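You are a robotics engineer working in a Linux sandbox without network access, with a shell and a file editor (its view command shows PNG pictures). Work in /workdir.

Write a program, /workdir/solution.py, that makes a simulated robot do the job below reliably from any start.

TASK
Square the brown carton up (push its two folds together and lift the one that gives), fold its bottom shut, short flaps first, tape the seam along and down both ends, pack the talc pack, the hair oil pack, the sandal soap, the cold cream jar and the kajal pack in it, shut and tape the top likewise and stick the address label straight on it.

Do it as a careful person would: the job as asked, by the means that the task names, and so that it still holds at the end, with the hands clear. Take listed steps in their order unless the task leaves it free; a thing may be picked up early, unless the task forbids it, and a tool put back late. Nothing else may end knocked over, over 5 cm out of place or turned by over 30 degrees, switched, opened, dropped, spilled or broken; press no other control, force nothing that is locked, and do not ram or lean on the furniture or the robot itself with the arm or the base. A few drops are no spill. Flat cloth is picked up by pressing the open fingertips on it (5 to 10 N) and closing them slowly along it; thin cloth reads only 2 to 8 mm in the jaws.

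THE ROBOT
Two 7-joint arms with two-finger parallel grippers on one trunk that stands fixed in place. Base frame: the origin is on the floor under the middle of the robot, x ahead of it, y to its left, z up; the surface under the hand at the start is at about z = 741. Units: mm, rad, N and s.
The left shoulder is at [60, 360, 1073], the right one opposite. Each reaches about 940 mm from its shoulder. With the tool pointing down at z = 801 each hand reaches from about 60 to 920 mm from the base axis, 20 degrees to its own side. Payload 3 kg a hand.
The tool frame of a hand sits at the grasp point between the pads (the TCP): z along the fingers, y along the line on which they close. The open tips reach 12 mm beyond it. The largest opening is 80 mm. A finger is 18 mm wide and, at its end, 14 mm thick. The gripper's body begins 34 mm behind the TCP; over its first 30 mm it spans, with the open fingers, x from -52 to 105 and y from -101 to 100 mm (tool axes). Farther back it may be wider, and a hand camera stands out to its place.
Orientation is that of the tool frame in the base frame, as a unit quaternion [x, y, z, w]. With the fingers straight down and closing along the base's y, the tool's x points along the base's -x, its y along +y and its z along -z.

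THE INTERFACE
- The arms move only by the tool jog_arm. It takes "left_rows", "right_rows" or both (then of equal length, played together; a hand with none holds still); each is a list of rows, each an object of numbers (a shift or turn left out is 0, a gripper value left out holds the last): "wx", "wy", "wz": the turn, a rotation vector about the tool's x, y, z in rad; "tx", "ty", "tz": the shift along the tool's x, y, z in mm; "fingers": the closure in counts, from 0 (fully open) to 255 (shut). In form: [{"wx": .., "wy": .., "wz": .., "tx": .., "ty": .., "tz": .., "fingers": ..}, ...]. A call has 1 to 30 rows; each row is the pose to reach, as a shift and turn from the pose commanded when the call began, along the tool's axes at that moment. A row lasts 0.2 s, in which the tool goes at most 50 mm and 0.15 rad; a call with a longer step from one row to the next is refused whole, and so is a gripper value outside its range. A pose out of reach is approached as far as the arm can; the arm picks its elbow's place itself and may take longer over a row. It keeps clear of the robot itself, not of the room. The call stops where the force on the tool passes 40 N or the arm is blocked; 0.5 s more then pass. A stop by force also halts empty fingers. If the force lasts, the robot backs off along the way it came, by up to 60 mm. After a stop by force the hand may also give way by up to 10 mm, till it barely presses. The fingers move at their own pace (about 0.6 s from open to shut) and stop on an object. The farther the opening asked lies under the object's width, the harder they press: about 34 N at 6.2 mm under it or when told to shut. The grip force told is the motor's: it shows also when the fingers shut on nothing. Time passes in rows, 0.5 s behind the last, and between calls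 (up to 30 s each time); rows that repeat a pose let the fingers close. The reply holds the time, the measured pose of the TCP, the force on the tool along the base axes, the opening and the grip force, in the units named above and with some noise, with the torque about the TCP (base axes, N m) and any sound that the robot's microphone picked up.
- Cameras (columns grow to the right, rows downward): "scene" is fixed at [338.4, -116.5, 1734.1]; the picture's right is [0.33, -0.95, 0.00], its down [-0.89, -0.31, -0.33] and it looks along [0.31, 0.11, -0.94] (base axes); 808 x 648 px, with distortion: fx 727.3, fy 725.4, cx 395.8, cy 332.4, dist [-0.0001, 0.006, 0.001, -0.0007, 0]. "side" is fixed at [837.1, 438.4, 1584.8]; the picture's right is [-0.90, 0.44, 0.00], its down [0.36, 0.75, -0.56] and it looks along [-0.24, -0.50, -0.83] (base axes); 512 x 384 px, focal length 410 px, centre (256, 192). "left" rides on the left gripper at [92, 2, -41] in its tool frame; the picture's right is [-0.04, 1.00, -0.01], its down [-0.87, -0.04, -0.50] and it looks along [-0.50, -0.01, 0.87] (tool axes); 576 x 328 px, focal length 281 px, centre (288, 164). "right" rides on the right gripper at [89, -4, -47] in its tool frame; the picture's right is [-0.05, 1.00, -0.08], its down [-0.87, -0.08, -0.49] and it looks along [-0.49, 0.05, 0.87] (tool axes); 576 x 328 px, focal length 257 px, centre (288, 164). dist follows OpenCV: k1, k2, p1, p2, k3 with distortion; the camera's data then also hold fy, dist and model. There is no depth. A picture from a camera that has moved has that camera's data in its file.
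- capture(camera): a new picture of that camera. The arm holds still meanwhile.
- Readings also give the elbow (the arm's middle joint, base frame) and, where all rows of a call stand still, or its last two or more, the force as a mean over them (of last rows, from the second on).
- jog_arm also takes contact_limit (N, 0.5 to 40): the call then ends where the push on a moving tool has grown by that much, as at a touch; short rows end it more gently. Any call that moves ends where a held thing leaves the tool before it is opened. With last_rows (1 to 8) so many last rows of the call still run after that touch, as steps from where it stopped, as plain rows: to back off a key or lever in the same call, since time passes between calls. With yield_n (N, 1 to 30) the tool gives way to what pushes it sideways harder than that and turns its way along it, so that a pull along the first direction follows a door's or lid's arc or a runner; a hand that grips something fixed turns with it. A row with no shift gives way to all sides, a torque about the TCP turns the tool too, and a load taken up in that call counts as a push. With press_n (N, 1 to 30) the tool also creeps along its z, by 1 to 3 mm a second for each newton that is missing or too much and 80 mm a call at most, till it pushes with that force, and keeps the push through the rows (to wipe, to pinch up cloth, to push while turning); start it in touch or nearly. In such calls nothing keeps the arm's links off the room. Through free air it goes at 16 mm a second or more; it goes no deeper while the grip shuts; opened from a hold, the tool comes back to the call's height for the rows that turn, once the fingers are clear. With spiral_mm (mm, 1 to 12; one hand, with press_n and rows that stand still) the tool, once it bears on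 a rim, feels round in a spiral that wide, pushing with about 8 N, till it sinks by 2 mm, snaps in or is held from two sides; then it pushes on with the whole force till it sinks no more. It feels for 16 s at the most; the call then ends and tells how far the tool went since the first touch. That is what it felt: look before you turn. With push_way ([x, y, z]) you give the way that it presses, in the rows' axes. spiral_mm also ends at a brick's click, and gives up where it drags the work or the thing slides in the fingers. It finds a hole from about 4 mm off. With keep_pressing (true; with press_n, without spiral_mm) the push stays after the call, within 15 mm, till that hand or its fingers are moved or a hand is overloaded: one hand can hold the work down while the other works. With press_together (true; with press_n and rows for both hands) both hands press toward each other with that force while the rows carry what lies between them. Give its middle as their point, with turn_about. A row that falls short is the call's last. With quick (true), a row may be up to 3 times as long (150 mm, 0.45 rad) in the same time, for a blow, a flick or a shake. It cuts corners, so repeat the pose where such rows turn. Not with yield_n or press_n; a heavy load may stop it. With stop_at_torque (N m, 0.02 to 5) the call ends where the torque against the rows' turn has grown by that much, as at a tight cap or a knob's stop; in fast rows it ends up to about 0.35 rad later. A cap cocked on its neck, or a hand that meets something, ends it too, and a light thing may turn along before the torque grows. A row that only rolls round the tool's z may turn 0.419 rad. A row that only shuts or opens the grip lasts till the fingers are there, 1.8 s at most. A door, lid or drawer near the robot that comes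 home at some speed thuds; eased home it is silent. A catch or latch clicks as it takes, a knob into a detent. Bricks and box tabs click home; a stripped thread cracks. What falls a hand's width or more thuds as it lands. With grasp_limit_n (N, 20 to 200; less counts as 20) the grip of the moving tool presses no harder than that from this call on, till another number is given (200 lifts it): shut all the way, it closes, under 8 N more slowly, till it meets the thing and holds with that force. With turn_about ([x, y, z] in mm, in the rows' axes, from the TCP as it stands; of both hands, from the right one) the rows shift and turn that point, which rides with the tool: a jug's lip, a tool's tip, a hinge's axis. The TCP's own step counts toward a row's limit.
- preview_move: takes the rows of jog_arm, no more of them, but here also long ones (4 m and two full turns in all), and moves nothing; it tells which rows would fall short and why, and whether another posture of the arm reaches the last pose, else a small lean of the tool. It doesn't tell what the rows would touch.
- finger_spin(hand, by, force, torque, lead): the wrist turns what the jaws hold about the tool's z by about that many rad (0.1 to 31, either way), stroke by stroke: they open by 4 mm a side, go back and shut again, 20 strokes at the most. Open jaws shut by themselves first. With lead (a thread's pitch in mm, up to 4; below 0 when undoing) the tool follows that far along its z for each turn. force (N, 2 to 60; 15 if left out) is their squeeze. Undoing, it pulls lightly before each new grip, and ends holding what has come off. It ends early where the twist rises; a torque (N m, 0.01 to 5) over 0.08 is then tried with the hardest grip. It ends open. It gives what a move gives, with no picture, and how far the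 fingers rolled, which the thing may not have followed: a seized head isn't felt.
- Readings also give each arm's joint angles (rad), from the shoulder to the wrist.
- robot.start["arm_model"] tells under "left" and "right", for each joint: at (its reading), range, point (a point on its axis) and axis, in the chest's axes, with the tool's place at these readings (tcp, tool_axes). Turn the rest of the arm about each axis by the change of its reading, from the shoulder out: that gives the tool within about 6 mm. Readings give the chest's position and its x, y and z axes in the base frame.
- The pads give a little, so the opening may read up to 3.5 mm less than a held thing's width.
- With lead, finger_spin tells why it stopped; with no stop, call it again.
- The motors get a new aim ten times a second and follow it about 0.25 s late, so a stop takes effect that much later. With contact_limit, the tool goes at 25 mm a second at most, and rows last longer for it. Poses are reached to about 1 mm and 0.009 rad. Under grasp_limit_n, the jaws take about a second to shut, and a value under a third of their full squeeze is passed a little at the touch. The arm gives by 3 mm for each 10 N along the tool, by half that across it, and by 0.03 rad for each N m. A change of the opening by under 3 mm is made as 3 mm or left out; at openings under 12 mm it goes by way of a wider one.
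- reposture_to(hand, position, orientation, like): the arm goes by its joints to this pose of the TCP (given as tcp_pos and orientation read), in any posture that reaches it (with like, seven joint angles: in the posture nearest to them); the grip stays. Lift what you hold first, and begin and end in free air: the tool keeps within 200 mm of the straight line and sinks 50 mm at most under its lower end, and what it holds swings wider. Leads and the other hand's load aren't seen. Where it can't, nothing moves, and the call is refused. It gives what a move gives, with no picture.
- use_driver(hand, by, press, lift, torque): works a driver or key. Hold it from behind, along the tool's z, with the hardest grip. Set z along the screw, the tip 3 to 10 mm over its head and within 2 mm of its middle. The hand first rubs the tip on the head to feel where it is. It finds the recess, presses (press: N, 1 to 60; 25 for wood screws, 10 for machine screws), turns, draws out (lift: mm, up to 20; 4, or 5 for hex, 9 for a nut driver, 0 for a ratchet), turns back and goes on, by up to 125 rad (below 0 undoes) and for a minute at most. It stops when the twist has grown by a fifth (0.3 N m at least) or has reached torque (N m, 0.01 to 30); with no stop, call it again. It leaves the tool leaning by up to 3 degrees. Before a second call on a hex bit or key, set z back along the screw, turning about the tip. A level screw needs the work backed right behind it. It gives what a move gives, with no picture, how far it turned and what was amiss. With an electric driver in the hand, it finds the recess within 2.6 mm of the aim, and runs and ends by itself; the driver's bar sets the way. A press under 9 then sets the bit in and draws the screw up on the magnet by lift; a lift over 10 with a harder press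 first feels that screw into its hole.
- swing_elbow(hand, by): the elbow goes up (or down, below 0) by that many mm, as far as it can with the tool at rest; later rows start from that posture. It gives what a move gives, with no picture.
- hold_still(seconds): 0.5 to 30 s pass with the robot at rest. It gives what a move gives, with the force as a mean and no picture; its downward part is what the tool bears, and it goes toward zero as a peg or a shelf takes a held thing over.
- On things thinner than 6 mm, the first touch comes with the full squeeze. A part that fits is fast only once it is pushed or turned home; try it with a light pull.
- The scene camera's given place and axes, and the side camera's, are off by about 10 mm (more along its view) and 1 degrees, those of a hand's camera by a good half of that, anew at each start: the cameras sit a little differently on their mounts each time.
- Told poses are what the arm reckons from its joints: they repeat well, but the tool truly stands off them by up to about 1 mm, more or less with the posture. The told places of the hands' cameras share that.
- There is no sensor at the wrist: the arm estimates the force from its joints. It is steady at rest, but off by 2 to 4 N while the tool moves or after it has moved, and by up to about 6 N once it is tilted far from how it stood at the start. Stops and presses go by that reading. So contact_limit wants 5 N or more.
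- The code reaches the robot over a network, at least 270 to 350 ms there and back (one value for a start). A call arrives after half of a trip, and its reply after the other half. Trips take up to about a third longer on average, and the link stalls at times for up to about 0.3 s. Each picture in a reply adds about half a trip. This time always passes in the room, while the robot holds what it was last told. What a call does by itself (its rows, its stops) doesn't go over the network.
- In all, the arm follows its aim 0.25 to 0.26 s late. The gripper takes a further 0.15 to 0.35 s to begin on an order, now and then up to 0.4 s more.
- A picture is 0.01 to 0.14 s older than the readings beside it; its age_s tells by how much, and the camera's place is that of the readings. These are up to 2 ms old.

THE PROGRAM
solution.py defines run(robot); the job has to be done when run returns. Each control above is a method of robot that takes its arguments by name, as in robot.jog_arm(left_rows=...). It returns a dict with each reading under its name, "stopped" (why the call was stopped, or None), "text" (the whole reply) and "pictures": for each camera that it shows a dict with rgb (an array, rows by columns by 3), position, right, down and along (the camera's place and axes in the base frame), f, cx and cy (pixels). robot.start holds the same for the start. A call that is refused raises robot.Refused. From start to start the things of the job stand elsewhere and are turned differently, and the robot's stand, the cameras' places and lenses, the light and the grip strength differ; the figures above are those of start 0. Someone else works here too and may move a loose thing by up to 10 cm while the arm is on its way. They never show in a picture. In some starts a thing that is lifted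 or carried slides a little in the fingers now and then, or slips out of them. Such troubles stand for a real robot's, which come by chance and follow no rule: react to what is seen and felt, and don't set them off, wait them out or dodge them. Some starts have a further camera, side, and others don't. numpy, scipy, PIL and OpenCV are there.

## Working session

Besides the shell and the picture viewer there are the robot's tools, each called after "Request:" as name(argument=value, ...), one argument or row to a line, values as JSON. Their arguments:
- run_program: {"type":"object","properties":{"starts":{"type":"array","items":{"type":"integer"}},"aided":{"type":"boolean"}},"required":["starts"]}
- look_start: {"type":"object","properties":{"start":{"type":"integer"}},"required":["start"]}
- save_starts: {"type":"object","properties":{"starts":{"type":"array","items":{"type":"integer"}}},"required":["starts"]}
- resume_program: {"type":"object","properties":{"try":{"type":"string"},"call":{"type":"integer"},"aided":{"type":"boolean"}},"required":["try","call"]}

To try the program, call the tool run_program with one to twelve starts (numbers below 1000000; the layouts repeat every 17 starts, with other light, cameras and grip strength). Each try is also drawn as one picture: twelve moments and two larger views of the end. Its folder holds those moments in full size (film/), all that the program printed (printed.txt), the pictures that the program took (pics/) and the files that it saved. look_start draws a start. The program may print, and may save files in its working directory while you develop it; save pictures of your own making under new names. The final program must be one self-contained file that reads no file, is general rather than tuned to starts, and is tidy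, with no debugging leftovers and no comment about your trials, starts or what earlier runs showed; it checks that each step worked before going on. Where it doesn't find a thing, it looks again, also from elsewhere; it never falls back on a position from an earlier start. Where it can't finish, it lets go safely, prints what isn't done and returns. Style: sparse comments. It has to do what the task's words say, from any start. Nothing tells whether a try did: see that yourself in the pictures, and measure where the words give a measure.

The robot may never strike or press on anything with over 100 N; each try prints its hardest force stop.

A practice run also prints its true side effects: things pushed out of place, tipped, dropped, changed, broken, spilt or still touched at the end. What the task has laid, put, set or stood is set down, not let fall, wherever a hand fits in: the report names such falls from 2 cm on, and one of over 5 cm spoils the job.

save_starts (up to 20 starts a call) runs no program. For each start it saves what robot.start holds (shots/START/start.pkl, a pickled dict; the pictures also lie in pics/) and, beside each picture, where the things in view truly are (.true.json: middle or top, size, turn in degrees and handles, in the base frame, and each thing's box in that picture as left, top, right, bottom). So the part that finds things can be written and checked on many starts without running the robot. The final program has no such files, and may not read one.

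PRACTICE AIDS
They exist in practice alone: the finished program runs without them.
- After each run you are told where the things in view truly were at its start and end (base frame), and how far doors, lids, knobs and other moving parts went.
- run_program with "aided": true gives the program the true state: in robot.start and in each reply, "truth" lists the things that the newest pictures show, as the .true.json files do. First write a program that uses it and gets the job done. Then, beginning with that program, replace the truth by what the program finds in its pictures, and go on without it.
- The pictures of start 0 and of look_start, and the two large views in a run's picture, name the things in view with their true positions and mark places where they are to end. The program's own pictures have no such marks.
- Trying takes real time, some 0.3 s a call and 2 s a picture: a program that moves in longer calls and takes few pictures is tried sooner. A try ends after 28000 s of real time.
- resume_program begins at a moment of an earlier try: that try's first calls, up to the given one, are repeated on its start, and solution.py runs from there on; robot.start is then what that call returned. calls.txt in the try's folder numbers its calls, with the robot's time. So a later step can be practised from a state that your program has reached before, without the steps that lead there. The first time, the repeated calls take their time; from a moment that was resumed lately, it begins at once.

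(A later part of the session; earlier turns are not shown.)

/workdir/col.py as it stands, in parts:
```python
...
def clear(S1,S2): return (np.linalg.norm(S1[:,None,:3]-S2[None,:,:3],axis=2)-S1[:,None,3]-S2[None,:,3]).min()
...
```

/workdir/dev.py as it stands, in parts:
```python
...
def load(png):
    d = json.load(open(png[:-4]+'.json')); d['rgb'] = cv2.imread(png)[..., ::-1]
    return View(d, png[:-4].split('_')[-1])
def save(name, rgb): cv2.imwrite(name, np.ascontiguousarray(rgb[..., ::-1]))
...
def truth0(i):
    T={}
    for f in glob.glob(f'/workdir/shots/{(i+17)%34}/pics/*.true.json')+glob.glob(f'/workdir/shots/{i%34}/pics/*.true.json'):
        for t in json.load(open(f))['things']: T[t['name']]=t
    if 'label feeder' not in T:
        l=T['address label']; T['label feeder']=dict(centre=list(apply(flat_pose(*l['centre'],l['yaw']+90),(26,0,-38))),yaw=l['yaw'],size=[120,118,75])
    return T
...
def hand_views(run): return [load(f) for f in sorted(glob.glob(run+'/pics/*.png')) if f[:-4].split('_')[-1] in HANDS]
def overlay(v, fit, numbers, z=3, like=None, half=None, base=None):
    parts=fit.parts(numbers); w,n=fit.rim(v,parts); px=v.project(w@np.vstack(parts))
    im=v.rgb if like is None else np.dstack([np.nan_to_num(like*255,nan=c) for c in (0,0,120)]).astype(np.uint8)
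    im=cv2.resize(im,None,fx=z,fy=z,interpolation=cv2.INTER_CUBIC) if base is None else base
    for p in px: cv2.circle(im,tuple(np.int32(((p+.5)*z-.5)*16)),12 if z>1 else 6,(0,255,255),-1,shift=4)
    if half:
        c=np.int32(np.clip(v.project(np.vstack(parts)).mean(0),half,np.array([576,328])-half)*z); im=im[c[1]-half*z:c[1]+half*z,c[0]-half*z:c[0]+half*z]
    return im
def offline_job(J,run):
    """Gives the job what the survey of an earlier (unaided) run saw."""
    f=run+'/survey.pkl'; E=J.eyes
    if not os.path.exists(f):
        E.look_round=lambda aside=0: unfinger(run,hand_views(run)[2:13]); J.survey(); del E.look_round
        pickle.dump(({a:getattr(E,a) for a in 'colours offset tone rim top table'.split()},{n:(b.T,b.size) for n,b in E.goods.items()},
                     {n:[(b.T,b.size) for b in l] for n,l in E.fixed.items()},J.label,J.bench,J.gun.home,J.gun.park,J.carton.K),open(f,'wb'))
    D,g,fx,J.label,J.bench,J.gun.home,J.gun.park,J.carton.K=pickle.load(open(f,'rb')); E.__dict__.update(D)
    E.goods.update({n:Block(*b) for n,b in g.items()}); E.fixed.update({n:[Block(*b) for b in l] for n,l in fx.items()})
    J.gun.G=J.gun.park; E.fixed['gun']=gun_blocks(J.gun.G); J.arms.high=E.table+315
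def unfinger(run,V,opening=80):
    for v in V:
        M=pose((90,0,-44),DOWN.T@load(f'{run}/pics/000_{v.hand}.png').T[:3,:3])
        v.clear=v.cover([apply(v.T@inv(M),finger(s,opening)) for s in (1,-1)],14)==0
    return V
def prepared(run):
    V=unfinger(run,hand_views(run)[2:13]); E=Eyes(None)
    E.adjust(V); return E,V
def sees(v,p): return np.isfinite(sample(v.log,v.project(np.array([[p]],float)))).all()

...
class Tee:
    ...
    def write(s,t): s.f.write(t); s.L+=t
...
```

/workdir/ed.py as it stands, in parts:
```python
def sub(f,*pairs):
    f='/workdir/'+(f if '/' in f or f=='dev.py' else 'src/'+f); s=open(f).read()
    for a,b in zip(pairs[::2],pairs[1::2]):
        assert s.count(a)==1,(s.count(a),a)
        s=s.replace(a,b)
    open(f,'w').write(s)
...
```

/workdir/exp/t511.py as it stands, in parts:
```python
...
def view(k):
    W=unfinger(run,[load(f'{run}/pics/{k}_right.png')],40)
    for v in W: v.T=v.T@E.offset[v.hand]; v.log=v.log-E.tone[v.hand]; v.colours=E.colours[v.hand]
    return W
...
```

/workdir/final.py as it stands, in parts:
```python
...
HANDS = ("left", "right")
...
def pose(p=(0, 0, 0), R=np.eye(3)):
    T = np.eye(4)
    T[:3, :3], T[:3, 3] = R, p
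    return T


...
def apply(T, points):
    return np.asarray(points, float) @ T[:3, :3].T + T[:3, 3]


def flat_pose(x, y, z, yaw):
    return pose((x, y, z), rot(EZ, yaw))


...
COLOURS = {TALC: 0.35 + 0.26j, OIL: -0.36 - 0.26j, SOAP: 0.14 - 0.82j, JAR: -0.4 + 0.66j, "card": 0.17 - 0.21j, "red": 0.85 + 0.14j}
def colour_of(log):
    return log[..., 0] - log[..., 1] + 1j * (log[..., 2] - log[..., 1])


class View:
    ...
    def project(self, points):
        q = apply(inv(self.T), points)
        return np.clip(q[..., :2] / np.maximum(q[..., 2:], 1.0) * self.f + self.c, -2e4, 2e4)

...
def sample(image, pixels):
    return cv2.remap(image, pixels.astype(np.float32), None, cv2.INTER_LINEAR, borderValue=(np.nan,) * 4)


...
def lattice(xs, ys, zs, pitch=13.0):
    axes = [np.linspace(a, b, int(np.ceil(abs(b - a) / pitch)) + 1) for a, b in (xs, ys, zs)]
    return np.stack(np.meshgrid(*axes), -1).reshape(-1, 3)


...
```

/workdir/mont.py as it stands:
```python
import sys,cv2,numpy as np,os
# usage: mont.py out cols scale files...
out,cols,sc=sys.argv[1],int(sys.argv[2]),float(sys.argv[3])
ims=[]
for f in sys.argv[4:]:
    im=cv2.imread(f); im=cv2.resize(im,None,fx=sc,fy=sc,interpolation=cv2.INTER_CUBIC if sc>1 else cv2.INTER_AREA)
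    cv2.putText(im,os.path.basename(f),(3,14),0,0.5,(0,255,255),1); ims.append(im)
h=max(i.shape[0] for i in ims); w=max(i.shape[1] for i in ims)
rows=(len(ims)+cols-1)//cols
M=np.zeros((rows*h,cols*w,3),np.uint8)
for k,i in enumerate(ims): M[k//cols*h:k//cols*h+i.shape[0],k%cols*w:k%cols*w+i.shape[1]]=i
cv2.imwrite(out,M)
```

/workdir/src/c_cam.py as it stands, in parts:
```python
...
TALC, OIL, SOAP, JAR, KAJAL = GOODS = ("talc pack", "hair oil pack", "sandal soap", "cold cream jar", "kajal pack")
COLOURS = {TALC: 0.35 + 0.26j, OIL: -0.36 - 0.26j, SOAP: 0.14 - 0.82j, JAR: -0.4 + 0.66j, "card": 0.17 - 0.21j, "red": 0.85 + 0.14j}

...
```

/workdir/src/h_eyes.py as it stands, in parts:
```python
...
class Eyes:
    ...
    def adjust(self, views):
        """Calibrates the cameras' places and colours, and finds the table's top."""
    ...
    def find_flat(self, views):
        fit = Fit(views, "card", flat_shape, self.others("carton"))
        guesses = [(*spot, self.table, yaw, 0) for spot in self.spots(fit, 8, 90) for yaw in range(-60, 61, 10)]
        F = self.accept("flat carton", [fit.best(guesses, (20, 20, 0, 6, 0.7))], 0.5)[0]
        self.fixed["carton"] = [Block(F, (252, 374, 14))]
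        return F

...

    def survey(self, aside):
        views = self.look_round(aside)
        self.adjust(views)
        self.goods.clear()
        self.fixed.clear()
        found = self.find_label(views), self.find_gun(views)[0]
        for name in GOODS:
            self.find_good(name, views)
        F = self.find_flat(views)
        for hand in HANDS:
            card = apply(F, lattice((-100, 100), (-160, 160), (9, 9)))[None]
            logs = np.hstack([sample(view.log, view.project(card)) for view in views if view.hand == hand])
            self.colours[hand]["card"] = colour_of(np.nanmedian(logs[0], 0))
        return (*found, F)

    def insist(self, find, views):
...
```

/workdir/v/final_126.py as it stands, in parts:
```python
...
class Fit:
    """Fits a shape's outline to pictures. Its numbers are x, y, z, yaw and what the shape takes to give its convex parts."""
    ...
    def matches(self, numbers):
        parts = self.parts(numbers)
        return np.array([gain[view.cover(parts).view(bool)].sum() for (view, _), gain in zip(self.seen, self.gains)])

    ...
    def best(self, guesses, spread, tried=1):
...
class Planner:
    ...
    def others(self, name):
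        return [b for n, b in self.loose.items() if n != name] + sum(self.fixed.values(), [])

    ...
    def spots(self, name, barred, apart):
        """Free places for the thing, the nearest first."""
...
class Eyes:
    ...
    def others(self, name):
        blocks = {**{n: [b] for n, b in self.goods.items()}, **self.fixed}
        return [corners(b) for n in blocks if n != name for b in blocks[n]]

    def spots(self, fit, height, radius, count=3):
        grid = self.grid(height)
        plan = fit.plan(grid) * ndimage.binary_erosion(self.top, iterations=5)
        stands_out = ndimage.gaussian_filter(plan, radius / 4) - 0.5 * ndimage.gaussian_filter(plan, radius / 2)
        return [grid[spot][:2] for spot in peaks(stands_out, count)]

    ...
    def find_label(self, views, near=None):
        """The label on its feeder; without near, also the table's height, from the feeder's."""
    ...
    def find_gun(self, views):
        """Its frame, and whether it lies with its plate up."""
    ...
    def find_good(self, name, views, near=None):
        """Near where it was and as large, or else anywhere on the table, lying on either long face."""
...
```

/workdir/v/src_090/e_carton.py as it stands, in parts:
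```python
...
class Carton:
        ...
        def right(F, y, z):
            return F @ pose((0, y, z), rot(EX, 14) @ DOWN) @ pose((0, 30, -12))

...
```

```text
truly, at the end (base frame, mm): brown carton middle [658.0, -138.0, 785.0], turned -10.0 degrees; talc pack middle [716.0, -224.0, 757.0], turned 79.0 degrees; brown carton inside top [646.0, -214.0, 743.0], turned -10.0 degrees; hair oil pack middle [577.0, -191.0, 760.0], turned -101.0 degrees; sandal soap middle [642.0, -205.0, 752.0], turned -100.0 degrees; cold cream jar middle [639.0, -201.0, 781.0], turned 6.0 degrees; kajal pack middle [703.0, -222.0, 782.0], turned 79.0 degrees; address label middle [654.0, -184.0, 835.0], turned -100.0 degrees; brown carton back top flap middle [639.0, -252.0, 833.0], turned to 90.2 degrees (shut 90.0, open 0.0); brown carton back wall middle [633.0, -290.0, 785.0], turned to 90.2 degrees (shut 90.0, open 0.0); brown carton left top flap middle [573.0, -202.0, 829.0], turned to 89.9 degrees (shut 90.0, open 0.0); brown carton left wall middle [535.0, -196.0, 785.0], turned to 89.8 degrees (shut 90.0, open 0.0)
truly, parts that move: brown carton back bottom flap turns from 90 (shut) to 0 (open) degrees: 0 at the start, 0 to 90.3 on the way, 90 at the end; brown carton right bottom flap turns from 90 (shut) to 0 (open) degrees: -0 at the start, -0 to 100.8 on the way, 89.7 at the end; brown carton front bottom flap turns from 90 (shut) to 0 (open) degrees: 0 at the start, 0 to 90.3 on the way, 90 at the end; brown carton left bottom flap turns from 90 (shut) to 0 (open) degrees: 0 at the start, 0 to 100.3 on the way, 89.7 at the end; brown carton back wall turns from 90 (shut) to 0 (open) degrees: 178 at the start, 47.8 to 178 on the way, 90.2 at the end; brown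 carton right wall turns from 90 (shut) to 0 (open) degrees: 2 at the start, 2 to 132.2 on the way, 89.8 at the end; brown carton left wall turns from 90 (shut) to 0 (open) degrees: 2 at the start, 2 to 132.2 on the way, 89.8 at the end; brown carton left top flap turns from 90 (shut) to 0 (open) degrees: 0 at the start, -33.4 to 99.7 on the way, 89.9 at the end
Trying to pack the hair oil pack: what the left hand held has slipped out.
The parcel is packed, taped and labelled.

start 612348: the program ran to its end; ended at 263 s after 121 calls; force stops 0; side effects: none; picture: runs/126_start612348/film.png
truly, at the start (base frame, mm): brown carton middle [700.0, -268.0, 750.0], turned -95.0 degrees; talc pack middle [660.0, 11.0, 762.0], turned -129.0 degrees; brown carton inside top [658.0, -264.0, 827.0], turned -95.0 degrees; hair oil pack middle [567.0, -2.0, 765.0], turned 84.0 degrees; sandal soap middle [558.0, 145.0, 761.0], turned -151.0 degrees; cold cream jar middle [703.0, 192.0, 767.0], turned -105.0 degrees; kajal pack middle [803.0, -15.0, 758.0], turned 118.0 degrees; address label middle [795.0, 130.0, 823.0], turned -86.0 degrees; brown carton front bottom flap middle [614.0, -260.0, 750.0], turned to 0.0 degrees (shut 90.0, open 0.0); brown carton left bottom flap middle [621.0, -225.0, 756.0], turned to 0.0 degrees (shut 90.0, open 0.0); brown carton back bottom flap middle [601.0, -409.0, 759.0], turned to 0.0 degrees (shut 90.0, open 0.0); brown carton left wall middle [703.0, -233.0, 756.0], turned to 2.0 degrees (shut 90.0, open 0.0); brown carton right bottom flap middle [601.0, -445.0, 753.0], turned to -0.0 degrees (shut 90.0, open 0.0); brown carton back wall middle [687.0, -417.0, 759.0], turned to 178.0 degrees (shut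 90.0, open 0.0); brown carton right wall middle [683.0, -452.0, 753.0], turned to 2.0 degrees (shut 90.0, open 0.0); brown carton left top flap middle [785.0, -240.0, 756.0], turned to 0.0 degrees (shut 90.0, open 0.0)
truly, at the end (base frame, mm): brown carton middle [700.0, -268.0, 750.0], turned -95.0 degrees; talc pack middle [660.0, 11.0, 762.0], turned -129.0 degrees; brown carton inside top [658.0, -264.0, 827.0], turned -95.0 degrees; hair oil pack middle [567.0, -2.0, 765.0], turned 84.0 degrees; sandal soap middle [558.0, 145.0, 761.0], turned -151.0 degrees; cold cream jar middle [703.0, 192.0, 767.0], turned -105.0 degrees; kajal pack middle [803.0, -15.0, 758.0], turned 118.0 degrees; address label middle [795.0, 130.0, 823.0], turned -86.0 degrees; brown carton right bottom flap middle [601.0, -445.0, 753.0], turned to -0.0 degrees (shut 90.0, open 0.0); brown carton back bottom flap middle [601.0, -409.0, 759.0], turned to 0.0 degrees (shut 90.0, open 0.0); brown carton right wall middle [683.0, -452.0, 753.0], turned to 2.0 degrees (shut 90.0, open 0.0); brown carton back wall middle [687.0, -417.0, 759.0], turned to 178.0 degrees (shut 90.0, open 0.0)
truly, parts that move: brown carton front bottom flap turns from 90 (shut) to 0 (open) degrees: 0 at the start, 0 to 0 on the way, 0 at the end; brown carton left bottom flap turns from 90 (shut) to 0 (open) degrees: 0 at the start, 0 to 0 on the way, 0 at the end; brown carton back bottom flap turns from 90 (shut) to 0 (open) degrees: 0 at the start, 0 to 0 on the way, 0 at the end; brown carton left wall turns from 90 (shut) to 0 (open) degrees: 2 at the start, 2 to 2 on the way, 2 at the end; brown carton right bottom flap turns from 90 (shut) to 0 (open) degrees: -0 at the start, -0 to -0 on the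 way, -0 at the end; brown carton back wall turns from 90 (shut) to 0 (open) degrees: 178 at the start, 178 to 178 on the way, 178 at the end; brown carton right wall turns from 90 (shut) to 0 (open) degrees: 2 at the start, 2 to 2 on the way, 2 at the end; brown carton left top flap turns from 90 (shut) to 0 (open) degrees: 0 at the start, 0 to 0 on the way, 0 at the end
Trying to look over the table: the flat carton isn't seen.
Trying to look over the table: the flat carton isn't seen.
Trying to look over the table: the flat carton isn't seen.
Trying to look over the table: the flat carton isn't seen.
Not done: look over the table; lay the tape gun aside; square the carton up; stand it bottom up; fold the bottom shut; tape the bottom; turn the carton over; spread the long flaps; turn the carton round; spread the short flaps; pack the talc pack; pack the hair oil pack; pack the sandal soap; pack the cold cream jar; pack the kajal pack; raise the long flaps; fold the top shut; tape the top; stick the label on; press the label down; put the tape gun back.

start 987654: the program ran to its end; ended at 1715 s after 744 calls; force stops 0; side effects: none; picture: runs/126_start987654/film.png
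truly, at the start (base frame, mm): brown carton middle [691.0, -49.0, 737.0], turned -92.0 degrees; talc pack middle [832.0, 181.0, 750.0], turned 18.0 degrees; brown carton inside top [649.0, -48.0, 814.0], turned -92.0 degrees; hair oil pack middle [704.0, 165.0, 753.0], turned -66.0 degrees; sandal soap middle [546.0, 186.0, 749.0], turned -97.0 degrees; cold cream jar middle [554.0, 362.0, 751.0], turned -12.0 degrees; kajal pack middle [608.0, 247.0, 745.0], turned 86.0 degrees; address label middle [777.0, 315.0, 810.0], turned -80.0 degrees; brown carton back bottom flap middle [600.0, -197.0, 746.0], turned to 0.0 degrees (shut 90.0, open 0.0); brown carton front bottom flap middle [605.0, -47.0, 737.0], turned to 0.0 degrees (shut 90.0, open 0.0); brown carton back wall middle [687.0, -199.0, 746.0], turned to 178.0 degrees (shut 90.0, open 0.0); brown carton left bottom flap middle [610.0, -12.0, 743.0], turned to 0.0 degrees (shut 90.0, open 0.0); brown carton left wall middle [692.0, -14.0, 743.0], turned to 2.0 degrees (shut 90.0, open 0.0); brown carton back top flap middle [773.0, -202.0, 746.0], turned to 0.0 degrees (shut 90.0, open 0.0); label feeder middle [803.0, 320.0, 773.0], turned -80.0 degrees; brown carton front top flap middle [778.0, -52.0, 737.0], turned to 0.0 degrees (shut 90.0, open 0.0)
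truly, at the end (base frame, mm): brown carton middle [655.0, -139.0, 785.0], turned -9.0 degrees; talc pack middle [710.0, -221.0, 757.0], turned 80.0 degrees; brown carton inside top [643.0, -215.0, 743.0], turned -9.0 degrees; hair oil pack middle [571.0, -188.0, 760.0], turned -101.0 degrees; sandal soap middle [635.0, -203.0, 752.0], turned -100.0 degrees; cold cream jar middle [634.0, -197.0, 781.0], turned 7.0 degrees; kajal pack middle [696.0, -218.0, 782.0], turned -100.0 degrees; address label middle [650.0, -183.0, 835.0], turned -99.0 degrees; brown carton back top flap middle [637.0, -253.0, 833.0], turned to 90.2 degrees (shut 90.0, open 0.0); brown carton back wall middle [631.0, -291.0, 785.0], turned to 90.2 degrees (shut 90.0, open 0.0); brown carton left top flap middle [570.0, -204.0, 829.0], turned to 89.9 degrees (shut 90.0, open 0.0); brown carton left wall middle [532.0, -198.0, 785.0], turned to 89.8 degrees (shut 90.0, open 0.0)
truly, parts that move: brown carton back bottom flap turns from 90 (shut) to 0 (open) degrees: 0 at the start, 0 to 90.3 on the way, 90 at the end; brown carton front bottom flap turns from 90 (shut) to 0 (open) degrees: 0 at the start, 0 to 90.3 on the way, 90 at the end; brown carton back wall turns from 90 (shut) to 0 (open) degrees: 178 at the start, 47.7 to 178 on the way, 90.2 at the end; brown carton left bottom flap turns from 90 (shut) to 0 (open) degrees: 0 at the start, 0 to 101.7 on the way, 89.7 at the end; brown carton left wall turns from 90 (shut) to 0 (open) degrees: 2 at the start, 2 to 132.3 on the way, 89.8 at the end; brown carton back top flap turns from 90 (shut) to 0 (open) degrees: 0 at the start, -44.6 to 90.3 on the way, 90.2 at the end; brown carton front top flap turns from 90 (shut) to 0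 (open) degrees: 0 at the start, -34.7 to 90.3 on the way, 90.2 at the end; brown carton left top flap turns from 90 (shut) to 0 (open) degrees: 0 at the start, -33.8 to 100.3 on the way, 89.9 at the end
Trying to tape the bottom: what the right hand held has slipped out.
The parcel is packed, taped and labelled.
```

```bash
cd /workdir && cat > exp/f612.py <<'EOF'
import sys; sys.path.insert(0,'/workdir')
from dev import *
run='/workdir/runs/'+sys.argv[1]
E,V=prepared(run); E.find_label(V); E.find_gun(V)
for n in GOODS: E.find_good(n,V)
print(E.table,E.tone)
fit = Fit(V, "card", flat_shape, E.others("carton")); sp=E.spots(fit, 8, 90); print(sp)
n,q=fit.best([(*spot, E.table, yaw, 0) for spot in sp for yaw in range(-60, 61, 10)], (20, 20, 0, 6, 0.7)); print(n,q,fit.matches(n))
S=[fit.seen[i] for i in (1,6,10)]
save('/workdir/v/a.png',np.vstack([np.hstack([overlay(v,fit,n,1) for v,l in S]),np.hstack([overlay(v,fit,n,1,l) for v,l in S])]))
EOF
python3 exp/f612.py 126_start612348
```

```text
   gun 7917 q0.89 / 2672 q0.38
748.9379846902913 {'left': array([4.8, 4.8, 4.4], dtype=float32), 'right': array([5. , 4.9, 4.7], dtype=float32)}
[array([ 698., -324.]), array([430., 536.]), array([998., 536.])]
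[434.  540.1 748.9  -0.7   0. ] 0.48 [-1823.      0.      0.      0.    649.2     0.      0.      0.      0.      0.      0. ]
```

View /workdir/v/a.png

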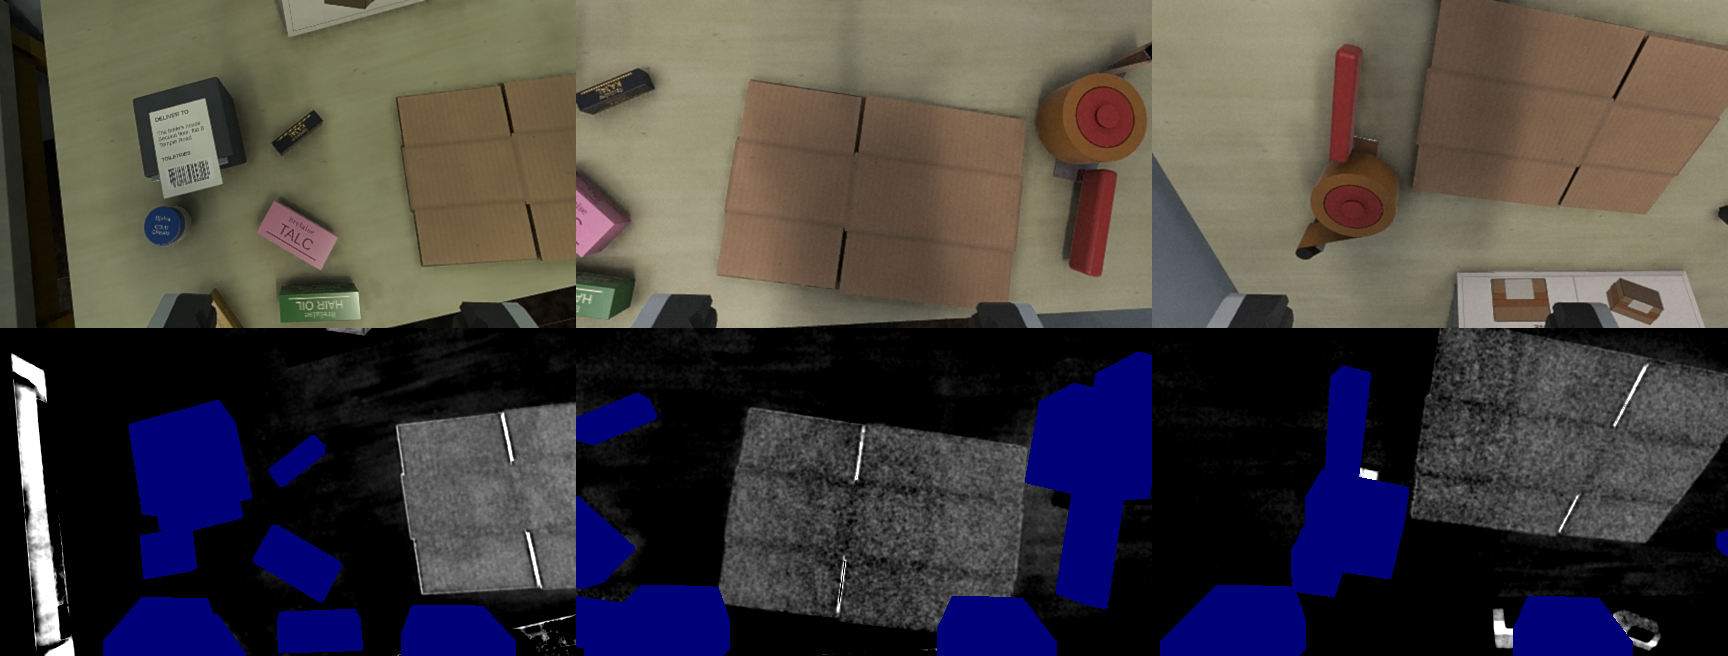

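```bash
cd /workdir && cat exp/colstat.py | head -40; cat > exp/colstat2.py <<'EOF'
import sys; sys.path.insert(0,'/workdir')
from dev import *
from multiprocessing import Pool
def one(run):
    i=int(run.split('start')[-1]); T=truth0(i%17)
    try: E,V=prepared(run)
    except Exception as e: return None
    o={}; t=T['brown carton']; tb=t['foot_top_z'][0]
    P={'card':apply(flat_pose(*t['centre'][:2],tb,t['yaw']+90)@pose((0,-75,0)),lattice((-100,100),(-160,160),(9,9)))}
    for n in GOODS:
        t=T[n]; a,b,h=t['size']; P[n]=apply(flat_pose(*t['centre'][:2],tb,t['yaw']),lattice((-.33*a,.33*a),(-.33*b,.33*b),(h,h),3))
    for n,p in P.items():
        for h in HANDS:
            l=np.nanmedian(np.hstack([sample(v.log,v.project(p[None])) for v in V if v.hand==h])[0],0); o[n,h]=(colour_of(l),l.max())
    return i,o,cv2.contourArea(E.rim)
runs=sorted(sum((glob.glob('/workdir/runs/'+g) for g in ('090_*','103_*','104_*','111_*','119_*','122_*','126_*')),[]))
with Pool(2) as p: R=[r for r in p.map(one,runs) if r]
pickle.dump(R,open('/workdir/v/cols.pkl','wb'))
for n in ('card',)+GOODS:
    c=np.array([r[1][n,h][0] for r in R for h in HANDS]); l=np.array([r[1][n,h][1] for r in R for h in HANDS]); q=c/COLOURS.get(n,1)
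    f=lambda v:' '.join(f'{x:.2f}' for x in np.percentile(v,(0,2,16,50,84,98,100)))
    print(n,len(c),np.round(c.mean(),2),np.round(c.real.std(),3),np.round(c.imag.std(),3),'\n  angle',f(np.angle(q,deg=True)),'\n  size',f(abs(q)),'\n  like',f(1.2*q.real-1.3*np.maximum(abs(q.imag)-.15,0)),'\n  light',f(l))
EOF
time python3 exp/colstat2.py
```

```text
import sys; sys.path.insert(0,'/workdir')
from dev import *
S={}
def samp(v,P):
    px=v.project(P); ok=v.inside(px,3)&((px[:,1]<235)|(v.size[0]!=576))
    if ok.mean()<.9: return None
    px=px[ok].round().astype(int); return np.median(np.log(v.rgb[px[:,1],px[:,0]]+8.),0)
for i in range(34):
    T=truth0(i); tz=T['brown carton']['foot_top_z'][0]
    for cam in HANDS:
        v=load(f'shots/{i}/pics/000_{cam}.png')
        im,ok=v.plan(pose((0,0,tz)),np.arange(600,880,4.),np.arange(-750,300,4.))
        p=np.log(im[ok]+8.); p=p[p.max(1)>np.log(70)]; w=p[:,0]-p[:,2]
        h,e=np.histogram(w,np.arange(-.3,.45,.02)); m=e[ndimage.gaussian_filter1d(h*1.,1).argmax()]+.01
        tc=np.median(p[abs(w-m)<.05],0); S.setdefault('table',[]).append(tc)
        o={}
        for n in GOODS+('address label',):
            t=T[n]; s=np.array(t['size'])*.3
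            o[n]=apply(flat_pose(*t['centre'][:2],t['centre'][2]+t['size'][2]/2,t['yaw']),lattice((-s[0],s[0]),(-s[1],s[1]),(0,0),2))
        t=T['brown carton']; o['card']=apply(flat_pose(*t['centre'][:2],tz+13,t['yaw']+90),lattice((-80,80),(-100,60),(0,0),8))
        t=T['address label']; o['feeder']=apply(flat_pose(*t['centre'],t['yaw']+90),lattice((70,75),(-40,40),(0,0),2))
        if 'red tape gun' in T:
            t=T['red tape gun']; G=flat_pose(*t['handles'][0],t['yaw'])
            o['red']=apply(G,lattice((115,150),(10,45),(26,26),2)); o['roll']=apply(G,[(133+45*cos(a),26+45*sin(a),24) for a in range(0,360,5)])
        for n,P in o.items():
            c=samp(v,P)
            if c is not None: S.setdefault(n,[]).append(c-tc)
np.set_printoptions(precision=2)
for n,c in S.items():
    c=np.array(c); z=c[:,0]-c[:,1]+1j*(c[:,2]-c[:,1]); pc=lambda a:np.percentile(a,(0,5,50,95,100))
    m=np.median(z.real)+1j*np.median(z.imag)
    print(f'{n[:8]:8}',len(c),f'{m:.2f}','hue',pc(deg(np.angle(z/m))).round(),'sat',pc(abs(z)),'l',pc(c.max(1)))
card 154 (0.17-0.21j) 0.025 0.053 
  angle -16.79 -15.01 -7.60 -0.70 10.73 19.92 37.77 
  size 0.69 0.73 0.85 1.00 1.15 1.32 1.43 
  like 0.30 0.70 0.97 1.16 1.35 1.47 1.48 
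  light -0.34 -0.29 -0.20 -0.11 0.00 0.06 0.11
talc pack 154 (0.36+0.26j) 0.035 0.049 
  angle -14.84 -9.66 -5.27 -0.39 3.54 6.85 10.68 
  size 0.76 0.79 0.89 1.03 1.12 1.26 1.31 
  like 0.85 0.93 1.07 1.23 1.35 1.49 1.57 
  light -0.02 0.03 0.10 0.23 0.33 0.39 0.47
hair oil pack 154 (-0.34-0.22j) 0.084 0.074 
  angle -20.00 -13.55 -6.64 -2.43 2.03 6.85 11.04 
  size 0.28 0.43 0.69 0.89 1.14 1.39 2.06 
  like 0.33 0.51 0.82 1.06 1.37 1.67 2.47 
  light -0.39 -0.32 -0.24 -0.11 0.02 0.16 0.17
sandal soap 154 (nan+nanj) nan nan 
  angle nan nan nan nan nan nan nan 
  size nan nan nan nan nan nan nan 
  like nan nan nan nan nan nan nan 
  light nan nan nan nan nan nan nan
cold cream jar 154 (nan+nanj) nan nan 
  angle nan nan nan nan nan nan nan 
  size nan nan nan nan nan nan nan 
  like nan nan nan nan nan nan nan 
  light nan nan nan nan nan nan nan
kajal pack 154 (0.03-0.05j) 0.03 0.071 
  angle -168.14 -109.83 -81.48 -57.40 54.70 155.61 179.81 
  size 0.00 0.01 0.04 0.07 0.13 0.20 0.27 
  like -0.13 -0.06 -0.01 0.03 0.06 0.10 0.11 
  light -1.14 -1.07 -0.93 -0.78 -0.46 -0.16 -0.05
numpy/lib/_nanfunctions_impl.py:1216: RuntimeWarning: All-NaN slice encountered
  return fnb._ureduce(a, func=_nanmedian, keepdims=keepdims,
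numpy/lib/_nanfunctions_impl.py:1216: RuntimeWarning: All-NaN slice encountered
  return fnb._ureduce(a, func=_nanmedian, keepdims=keepdims,

real	1m15.455s
user	2m6.532s
sys	0m15.332s
```

```bash
cd /workdir && grep -n -A4 "def turn_about" src/a_base.py && python3 - <<'EOF'
from ed import *
import re
s=open('src/a_base.py').read(); s2=re.sub(r'def turn_about\(.*?\n\n\n','',s,flags=re.S); print(len(s)-len(s2)); open('src/a_base.py','w').write(s2)
sub('src/c_cam.py','"card": 0.17 - 0.21j','"card": 0.17 - 0.16j')
sub('src/h_eyes.py','''        F = self.find_flat(views)
        for hand in HANDS:
            card = apply(F, lattice((-100, 100), (-160, 160), (9, 9)))[None]
            logs = np.hstack([sample(view.log, view.project(card)) for view in views if view.hand == hand])
            self.colours[hand]["card"] = colour_of(np.nanmedian(logs[0], 0))
        return (*found, F)
''','''        middle = self.spots(Fit(views, "card", None, self.others("carton")), 8, 90)[0]
        self.learn_card(views, flat_pose(*middle, self.table, 0), 70, 100)
        F = self.find_flat(views)
        self.learn_card(views, F, 100, 160)
        return (*found, F)
''','''    def survey(self, aside):''','''    def learn_card(self, views, F, x, y):
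        card = apply(F, lattice((-x, x), (-y, y), (9, 9)))[None]
        for hand in HANDS:
            logs = np.hstack([sample(view.log, view.project(card)) for view in views if view.hand == hand])[0]
            if np.isfinite(logs).any():
                self.colours[hand]["card"] = colour_of(np.nanmedian(logs, 0))

    def survey(self, aside):''')
sub('dev.py','''    E.adjust(V); return E,V''','''    for v in V: v.colours=E.colours[v.hand]
    E.adjust(V); return E,V''','''        E.look_round=lambda aside=0: unfinger(run,hand_views(run)[2:13]); J.survey()''','''        V=unfinger(run,hand_views(run)[2:13])
        for v in V: v.colours=E.colours[v.hand]
        E.look_round=lambda aside=0: V; J.survey()''')
EOF
cat > exp/colrob.py <<'EOF'
import sys,io,contextlib,warnings; sys.path.insert(0,'/workdir'); warnings.simplefilter('ignore')
from dev import *
from multiprocessing import Pool
BASE=dict(COLOURS)
def one(run):
  with contextlib.redirect_stdout(io.StringIO()):
    i=int(run.split('start')[-1]); T=truth0(i%17); rng=np.random.default_rng(i); out=[]
    E,V=prepared(run); E.look_round=lambda aside=0:V; E.adjust=lambda v:None; acc=E.accept; Q={}
    def accept(w,f,l): Q[w]=max(q for _,q in f); return acc(w,f,l)
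    E.accept=accept
    for d in eval(sys.argv[1]):
        Q.clear()
        for h in HANDS: E.colours[h].update({k:c*c/(c+d) for k,c in BASE.items()})
        try:
            L,G,F=E.survey(0); t=T['brown carton']; e={'card':np.linalg.norm(F[:2,3]-apply(flat_pose(*t['centre'],t['yaw']+90),(0,-75,0))[:2])}
            e.update({n:max(np.linalg.norm(E.goods[n].T[:2,3]-T[n]['centre'][:2]),abs(E.goods[n].size-T[n]['size']).max()) for n in GOODS})
            out.append((i,d,dict(Q),e))
        except Unseen as u: out.append((i,d,dict(Q),str(u)))
    return out
runs=sorted(sum((glob.glob('/workdir/runs/'+g) for g in sys.argv[2:]),[]))
with Pool(2) as p: R=sum(p.map(one,runs,1),[])
for i,d,Q,e in R:
    if isinstance(e,str) or max(e.values())>5: print(i,d,e if isinstance(e,str) else {k:round(v,1) for k,v in e.items() if v>5},round(float(list(Q.values())[-1]),2))
for d in eval(sys.argv[1]): print(d,*[f"{w[:6]} {np.percentile([r[2][w] for r in R if r[1]==d and w in r[2]],(0,10,50)).round(2).tolist()}" for w in R[0][2]])
EOF
time python3 exp/colrob.py '[0,.13j,-.13j]' '126_*' '122_*' 2>&1 | sed 's/0\.\([0-9][0-9]\)[0-9]*/.\1/g'
```

```text
78:def turn_about(point, axis, angle):
79-    R = rot(axis, angle)
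80-    return pose(np.asarray(point, float) - R @ point, R)
81-
82-
120
535 .13j {'kajal pack': np.float64(221.2)} .94
612348 .13j the flat carton isn't seen .17
987654 0 the cold cream jar isn't seen .48
987654 .13j the cold cream jar isn't seen .48
987654 (-0-.13j) the cold cream jar isn't seen .48
0 addres [.82, .87, .95] tape g [.84, .88, .92] talc p [.92, .98, .99] hair o [.71, .88, .94] sandal [.75, .85, .98] cold c [.48, .95, .99] kajal  [.75, .78, 0.9] flat c [.89, .92, .93]
.13j addres [.82, .87, .95] tape g [0.8, .81, 0.9] talc p [.92, .97, .99] hair o [.64, .87, .92] sandal [0.7, .82, .98] cold c [.48, .95, .99] kajal  [.75, .78, .92] flat c [.17, 0.9, .93]
(-0-.13j) addres [.82, .87, .95] tape g [.82, .88, .92] talc p [0.8, .88, .98] hair o [.74, .89, .94] sandal [.82, .89, .97] cold c [.48, .94, .98] kajal  [.75, .78, 0.9] flat c [.89, .92, .93]
real	4m2.390s
user	7m53.240s
sys	0m6.003s
```

```bash
cd /workdir && cat exp/plansim2.py; python3 - <<'EOF'
import glob,json,subprocess
fs=[]
for s in (549,550):
    l=[]
    for f in sorted(glob.glob(f'runs/126_start{s}/pics/*right.json')):
        d=json.load(open(f)); p=d['position']
        if abs(p[0]-730)<50 and -330<p[1]<-100 and d['along'][0]<-.15 and p[2]>990 and int(f.split('/')[-1][:3])>300: l.append(f[:-4]+'png')
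    print([x[-13:] for x in l]); fs+=l[-2:]
subprocess.run(['python3','mont.py','v/b.png','4','0.7']+fs)
EOF
```

```text
"""The planner on real surveys, with noise in what it sees and does. usage: runs-glob seeds mover?"""
import sys; sys.path.insert(0,'/workdir')
from dev import *
class Sim(Goods):
    def put(s,name,T,mm,dg): r=s.rng; s.loose[name]=Block(T@flat_pose(*r.normal(0,mm,2),0,r.normal(0,dg)*(name!=JAR)),s.loose[name].size)
    def trouble(s,name):
        if name!=s.target: return False
        s.target=None; t=s.loose[name]
        for _ in range(200):
            b=Block(shifted(t.T,s.rng.uniform(50,100)*rot(EZ,s.rng.uniform(0,360))[:,0]),t.size)
            if s.eyes.on_table(b.footprint()) and clearance(b.footprint(),s.plan.others(name))>10 and b.footprint()[:,0].max()<960:
                s.loose[name]=b; s.log.append(f"M:{name.split()[-2]}>{b.T[0,3]:.0f},{b.T[1,3]:.0f}"); return True
    def shift(s,name,hand,hold,down,spot):
        if not s.trouble(name): s.log.append(f"S{hand[0]}:{name.split()[-2]}>{spot[0,3]:.0f},{spot[1,3]:.0f}"); s.put(name,spot,1,1)
    def draw(s,name,hand,hold,o,spot):
        if not s.trouble(name): s.log.append(f"D{hand[0]}:{name.split()[-2]}>{spot[0,3]:.0f},{spot[1,3]:.0f}"); s.put(name,spot,4,3)
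    def pack(s,n,*a):
        for k in range(10):
            if s.plan.packing_hold(n,s.loose[n].T) is None: s.ease(n,[])
            elif not s.trouble(n): s.loose.pop(n); s.log.append('ok'); return
        raise Failed('LOOP '+n)
    def widen(s,K): pass
for run in sorted(glob.glob('/workdir/runs/'+sys.argv[1])):
  for seed in eval(sys.argv[2]):
    t0=time.time(); i=int(run[-3:]); J=Job(Fake(i%17)); offline_job(J,run); E=J.eyes; C=J.carton
    P=J.goods=Sim(J.arms,E); P.log=[]; P.rng=rng=np.random.default_rng([i,seed]); P.target=GOODS[(i+seed)%5] if seed>=10 else None
    for n in GOODS: P.put(n,E.goods[n].T,1,.7)
    J.arms.rest=lambda h:None
    def drag(G):
        if not close(C.K,G,14,.08): C.K=G@flat_pose(*rng.uniform(-8,8,2),0,rng.uniform(-3,3)); E.fixed['carton']=[Block(C.K,(252,374,14))]
        P.log.append('|')
    def haul(aside=0): C.K=J.bench@flat_pose(rng.normal(0,6),rng.normal(-aside,6),0,rng.normal(0,4)); E.fixed['carton']=carton_blocks(C.K); P.log+=['HAUL']*bool(aside)
    C.drag=drag; J.haul=haul
    try:
        J.fetch_flat(); haul()
        for n in GOODS: J.pack(n)
    except Failed as e: P.log.append('FAIL '+str(e))
    moves=sum(l[0] in 'SD' for l in P.log)
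    if len(sys.argv)>3 or moves>9 or P.log[-1]!='ok': print(i,i%17,seed,*P.log,f'{time.time()-t0:.0f}s',*[f"{b.T[:2,3].round()}{heading(b.T[:,0]):.0f}" for b in list(P.loose.values())[:1]],flush=True)
    else: print(i,moves,f'{time.time()-t0:.0f}s',end='; ',flush=True)
['427_right.png', '465_right.png', '490_right.png', '529_right.png', '566_right.png']
['396_right.png', '415_right.png', '441_right.png', '460_right.png', '518_right.png']
```

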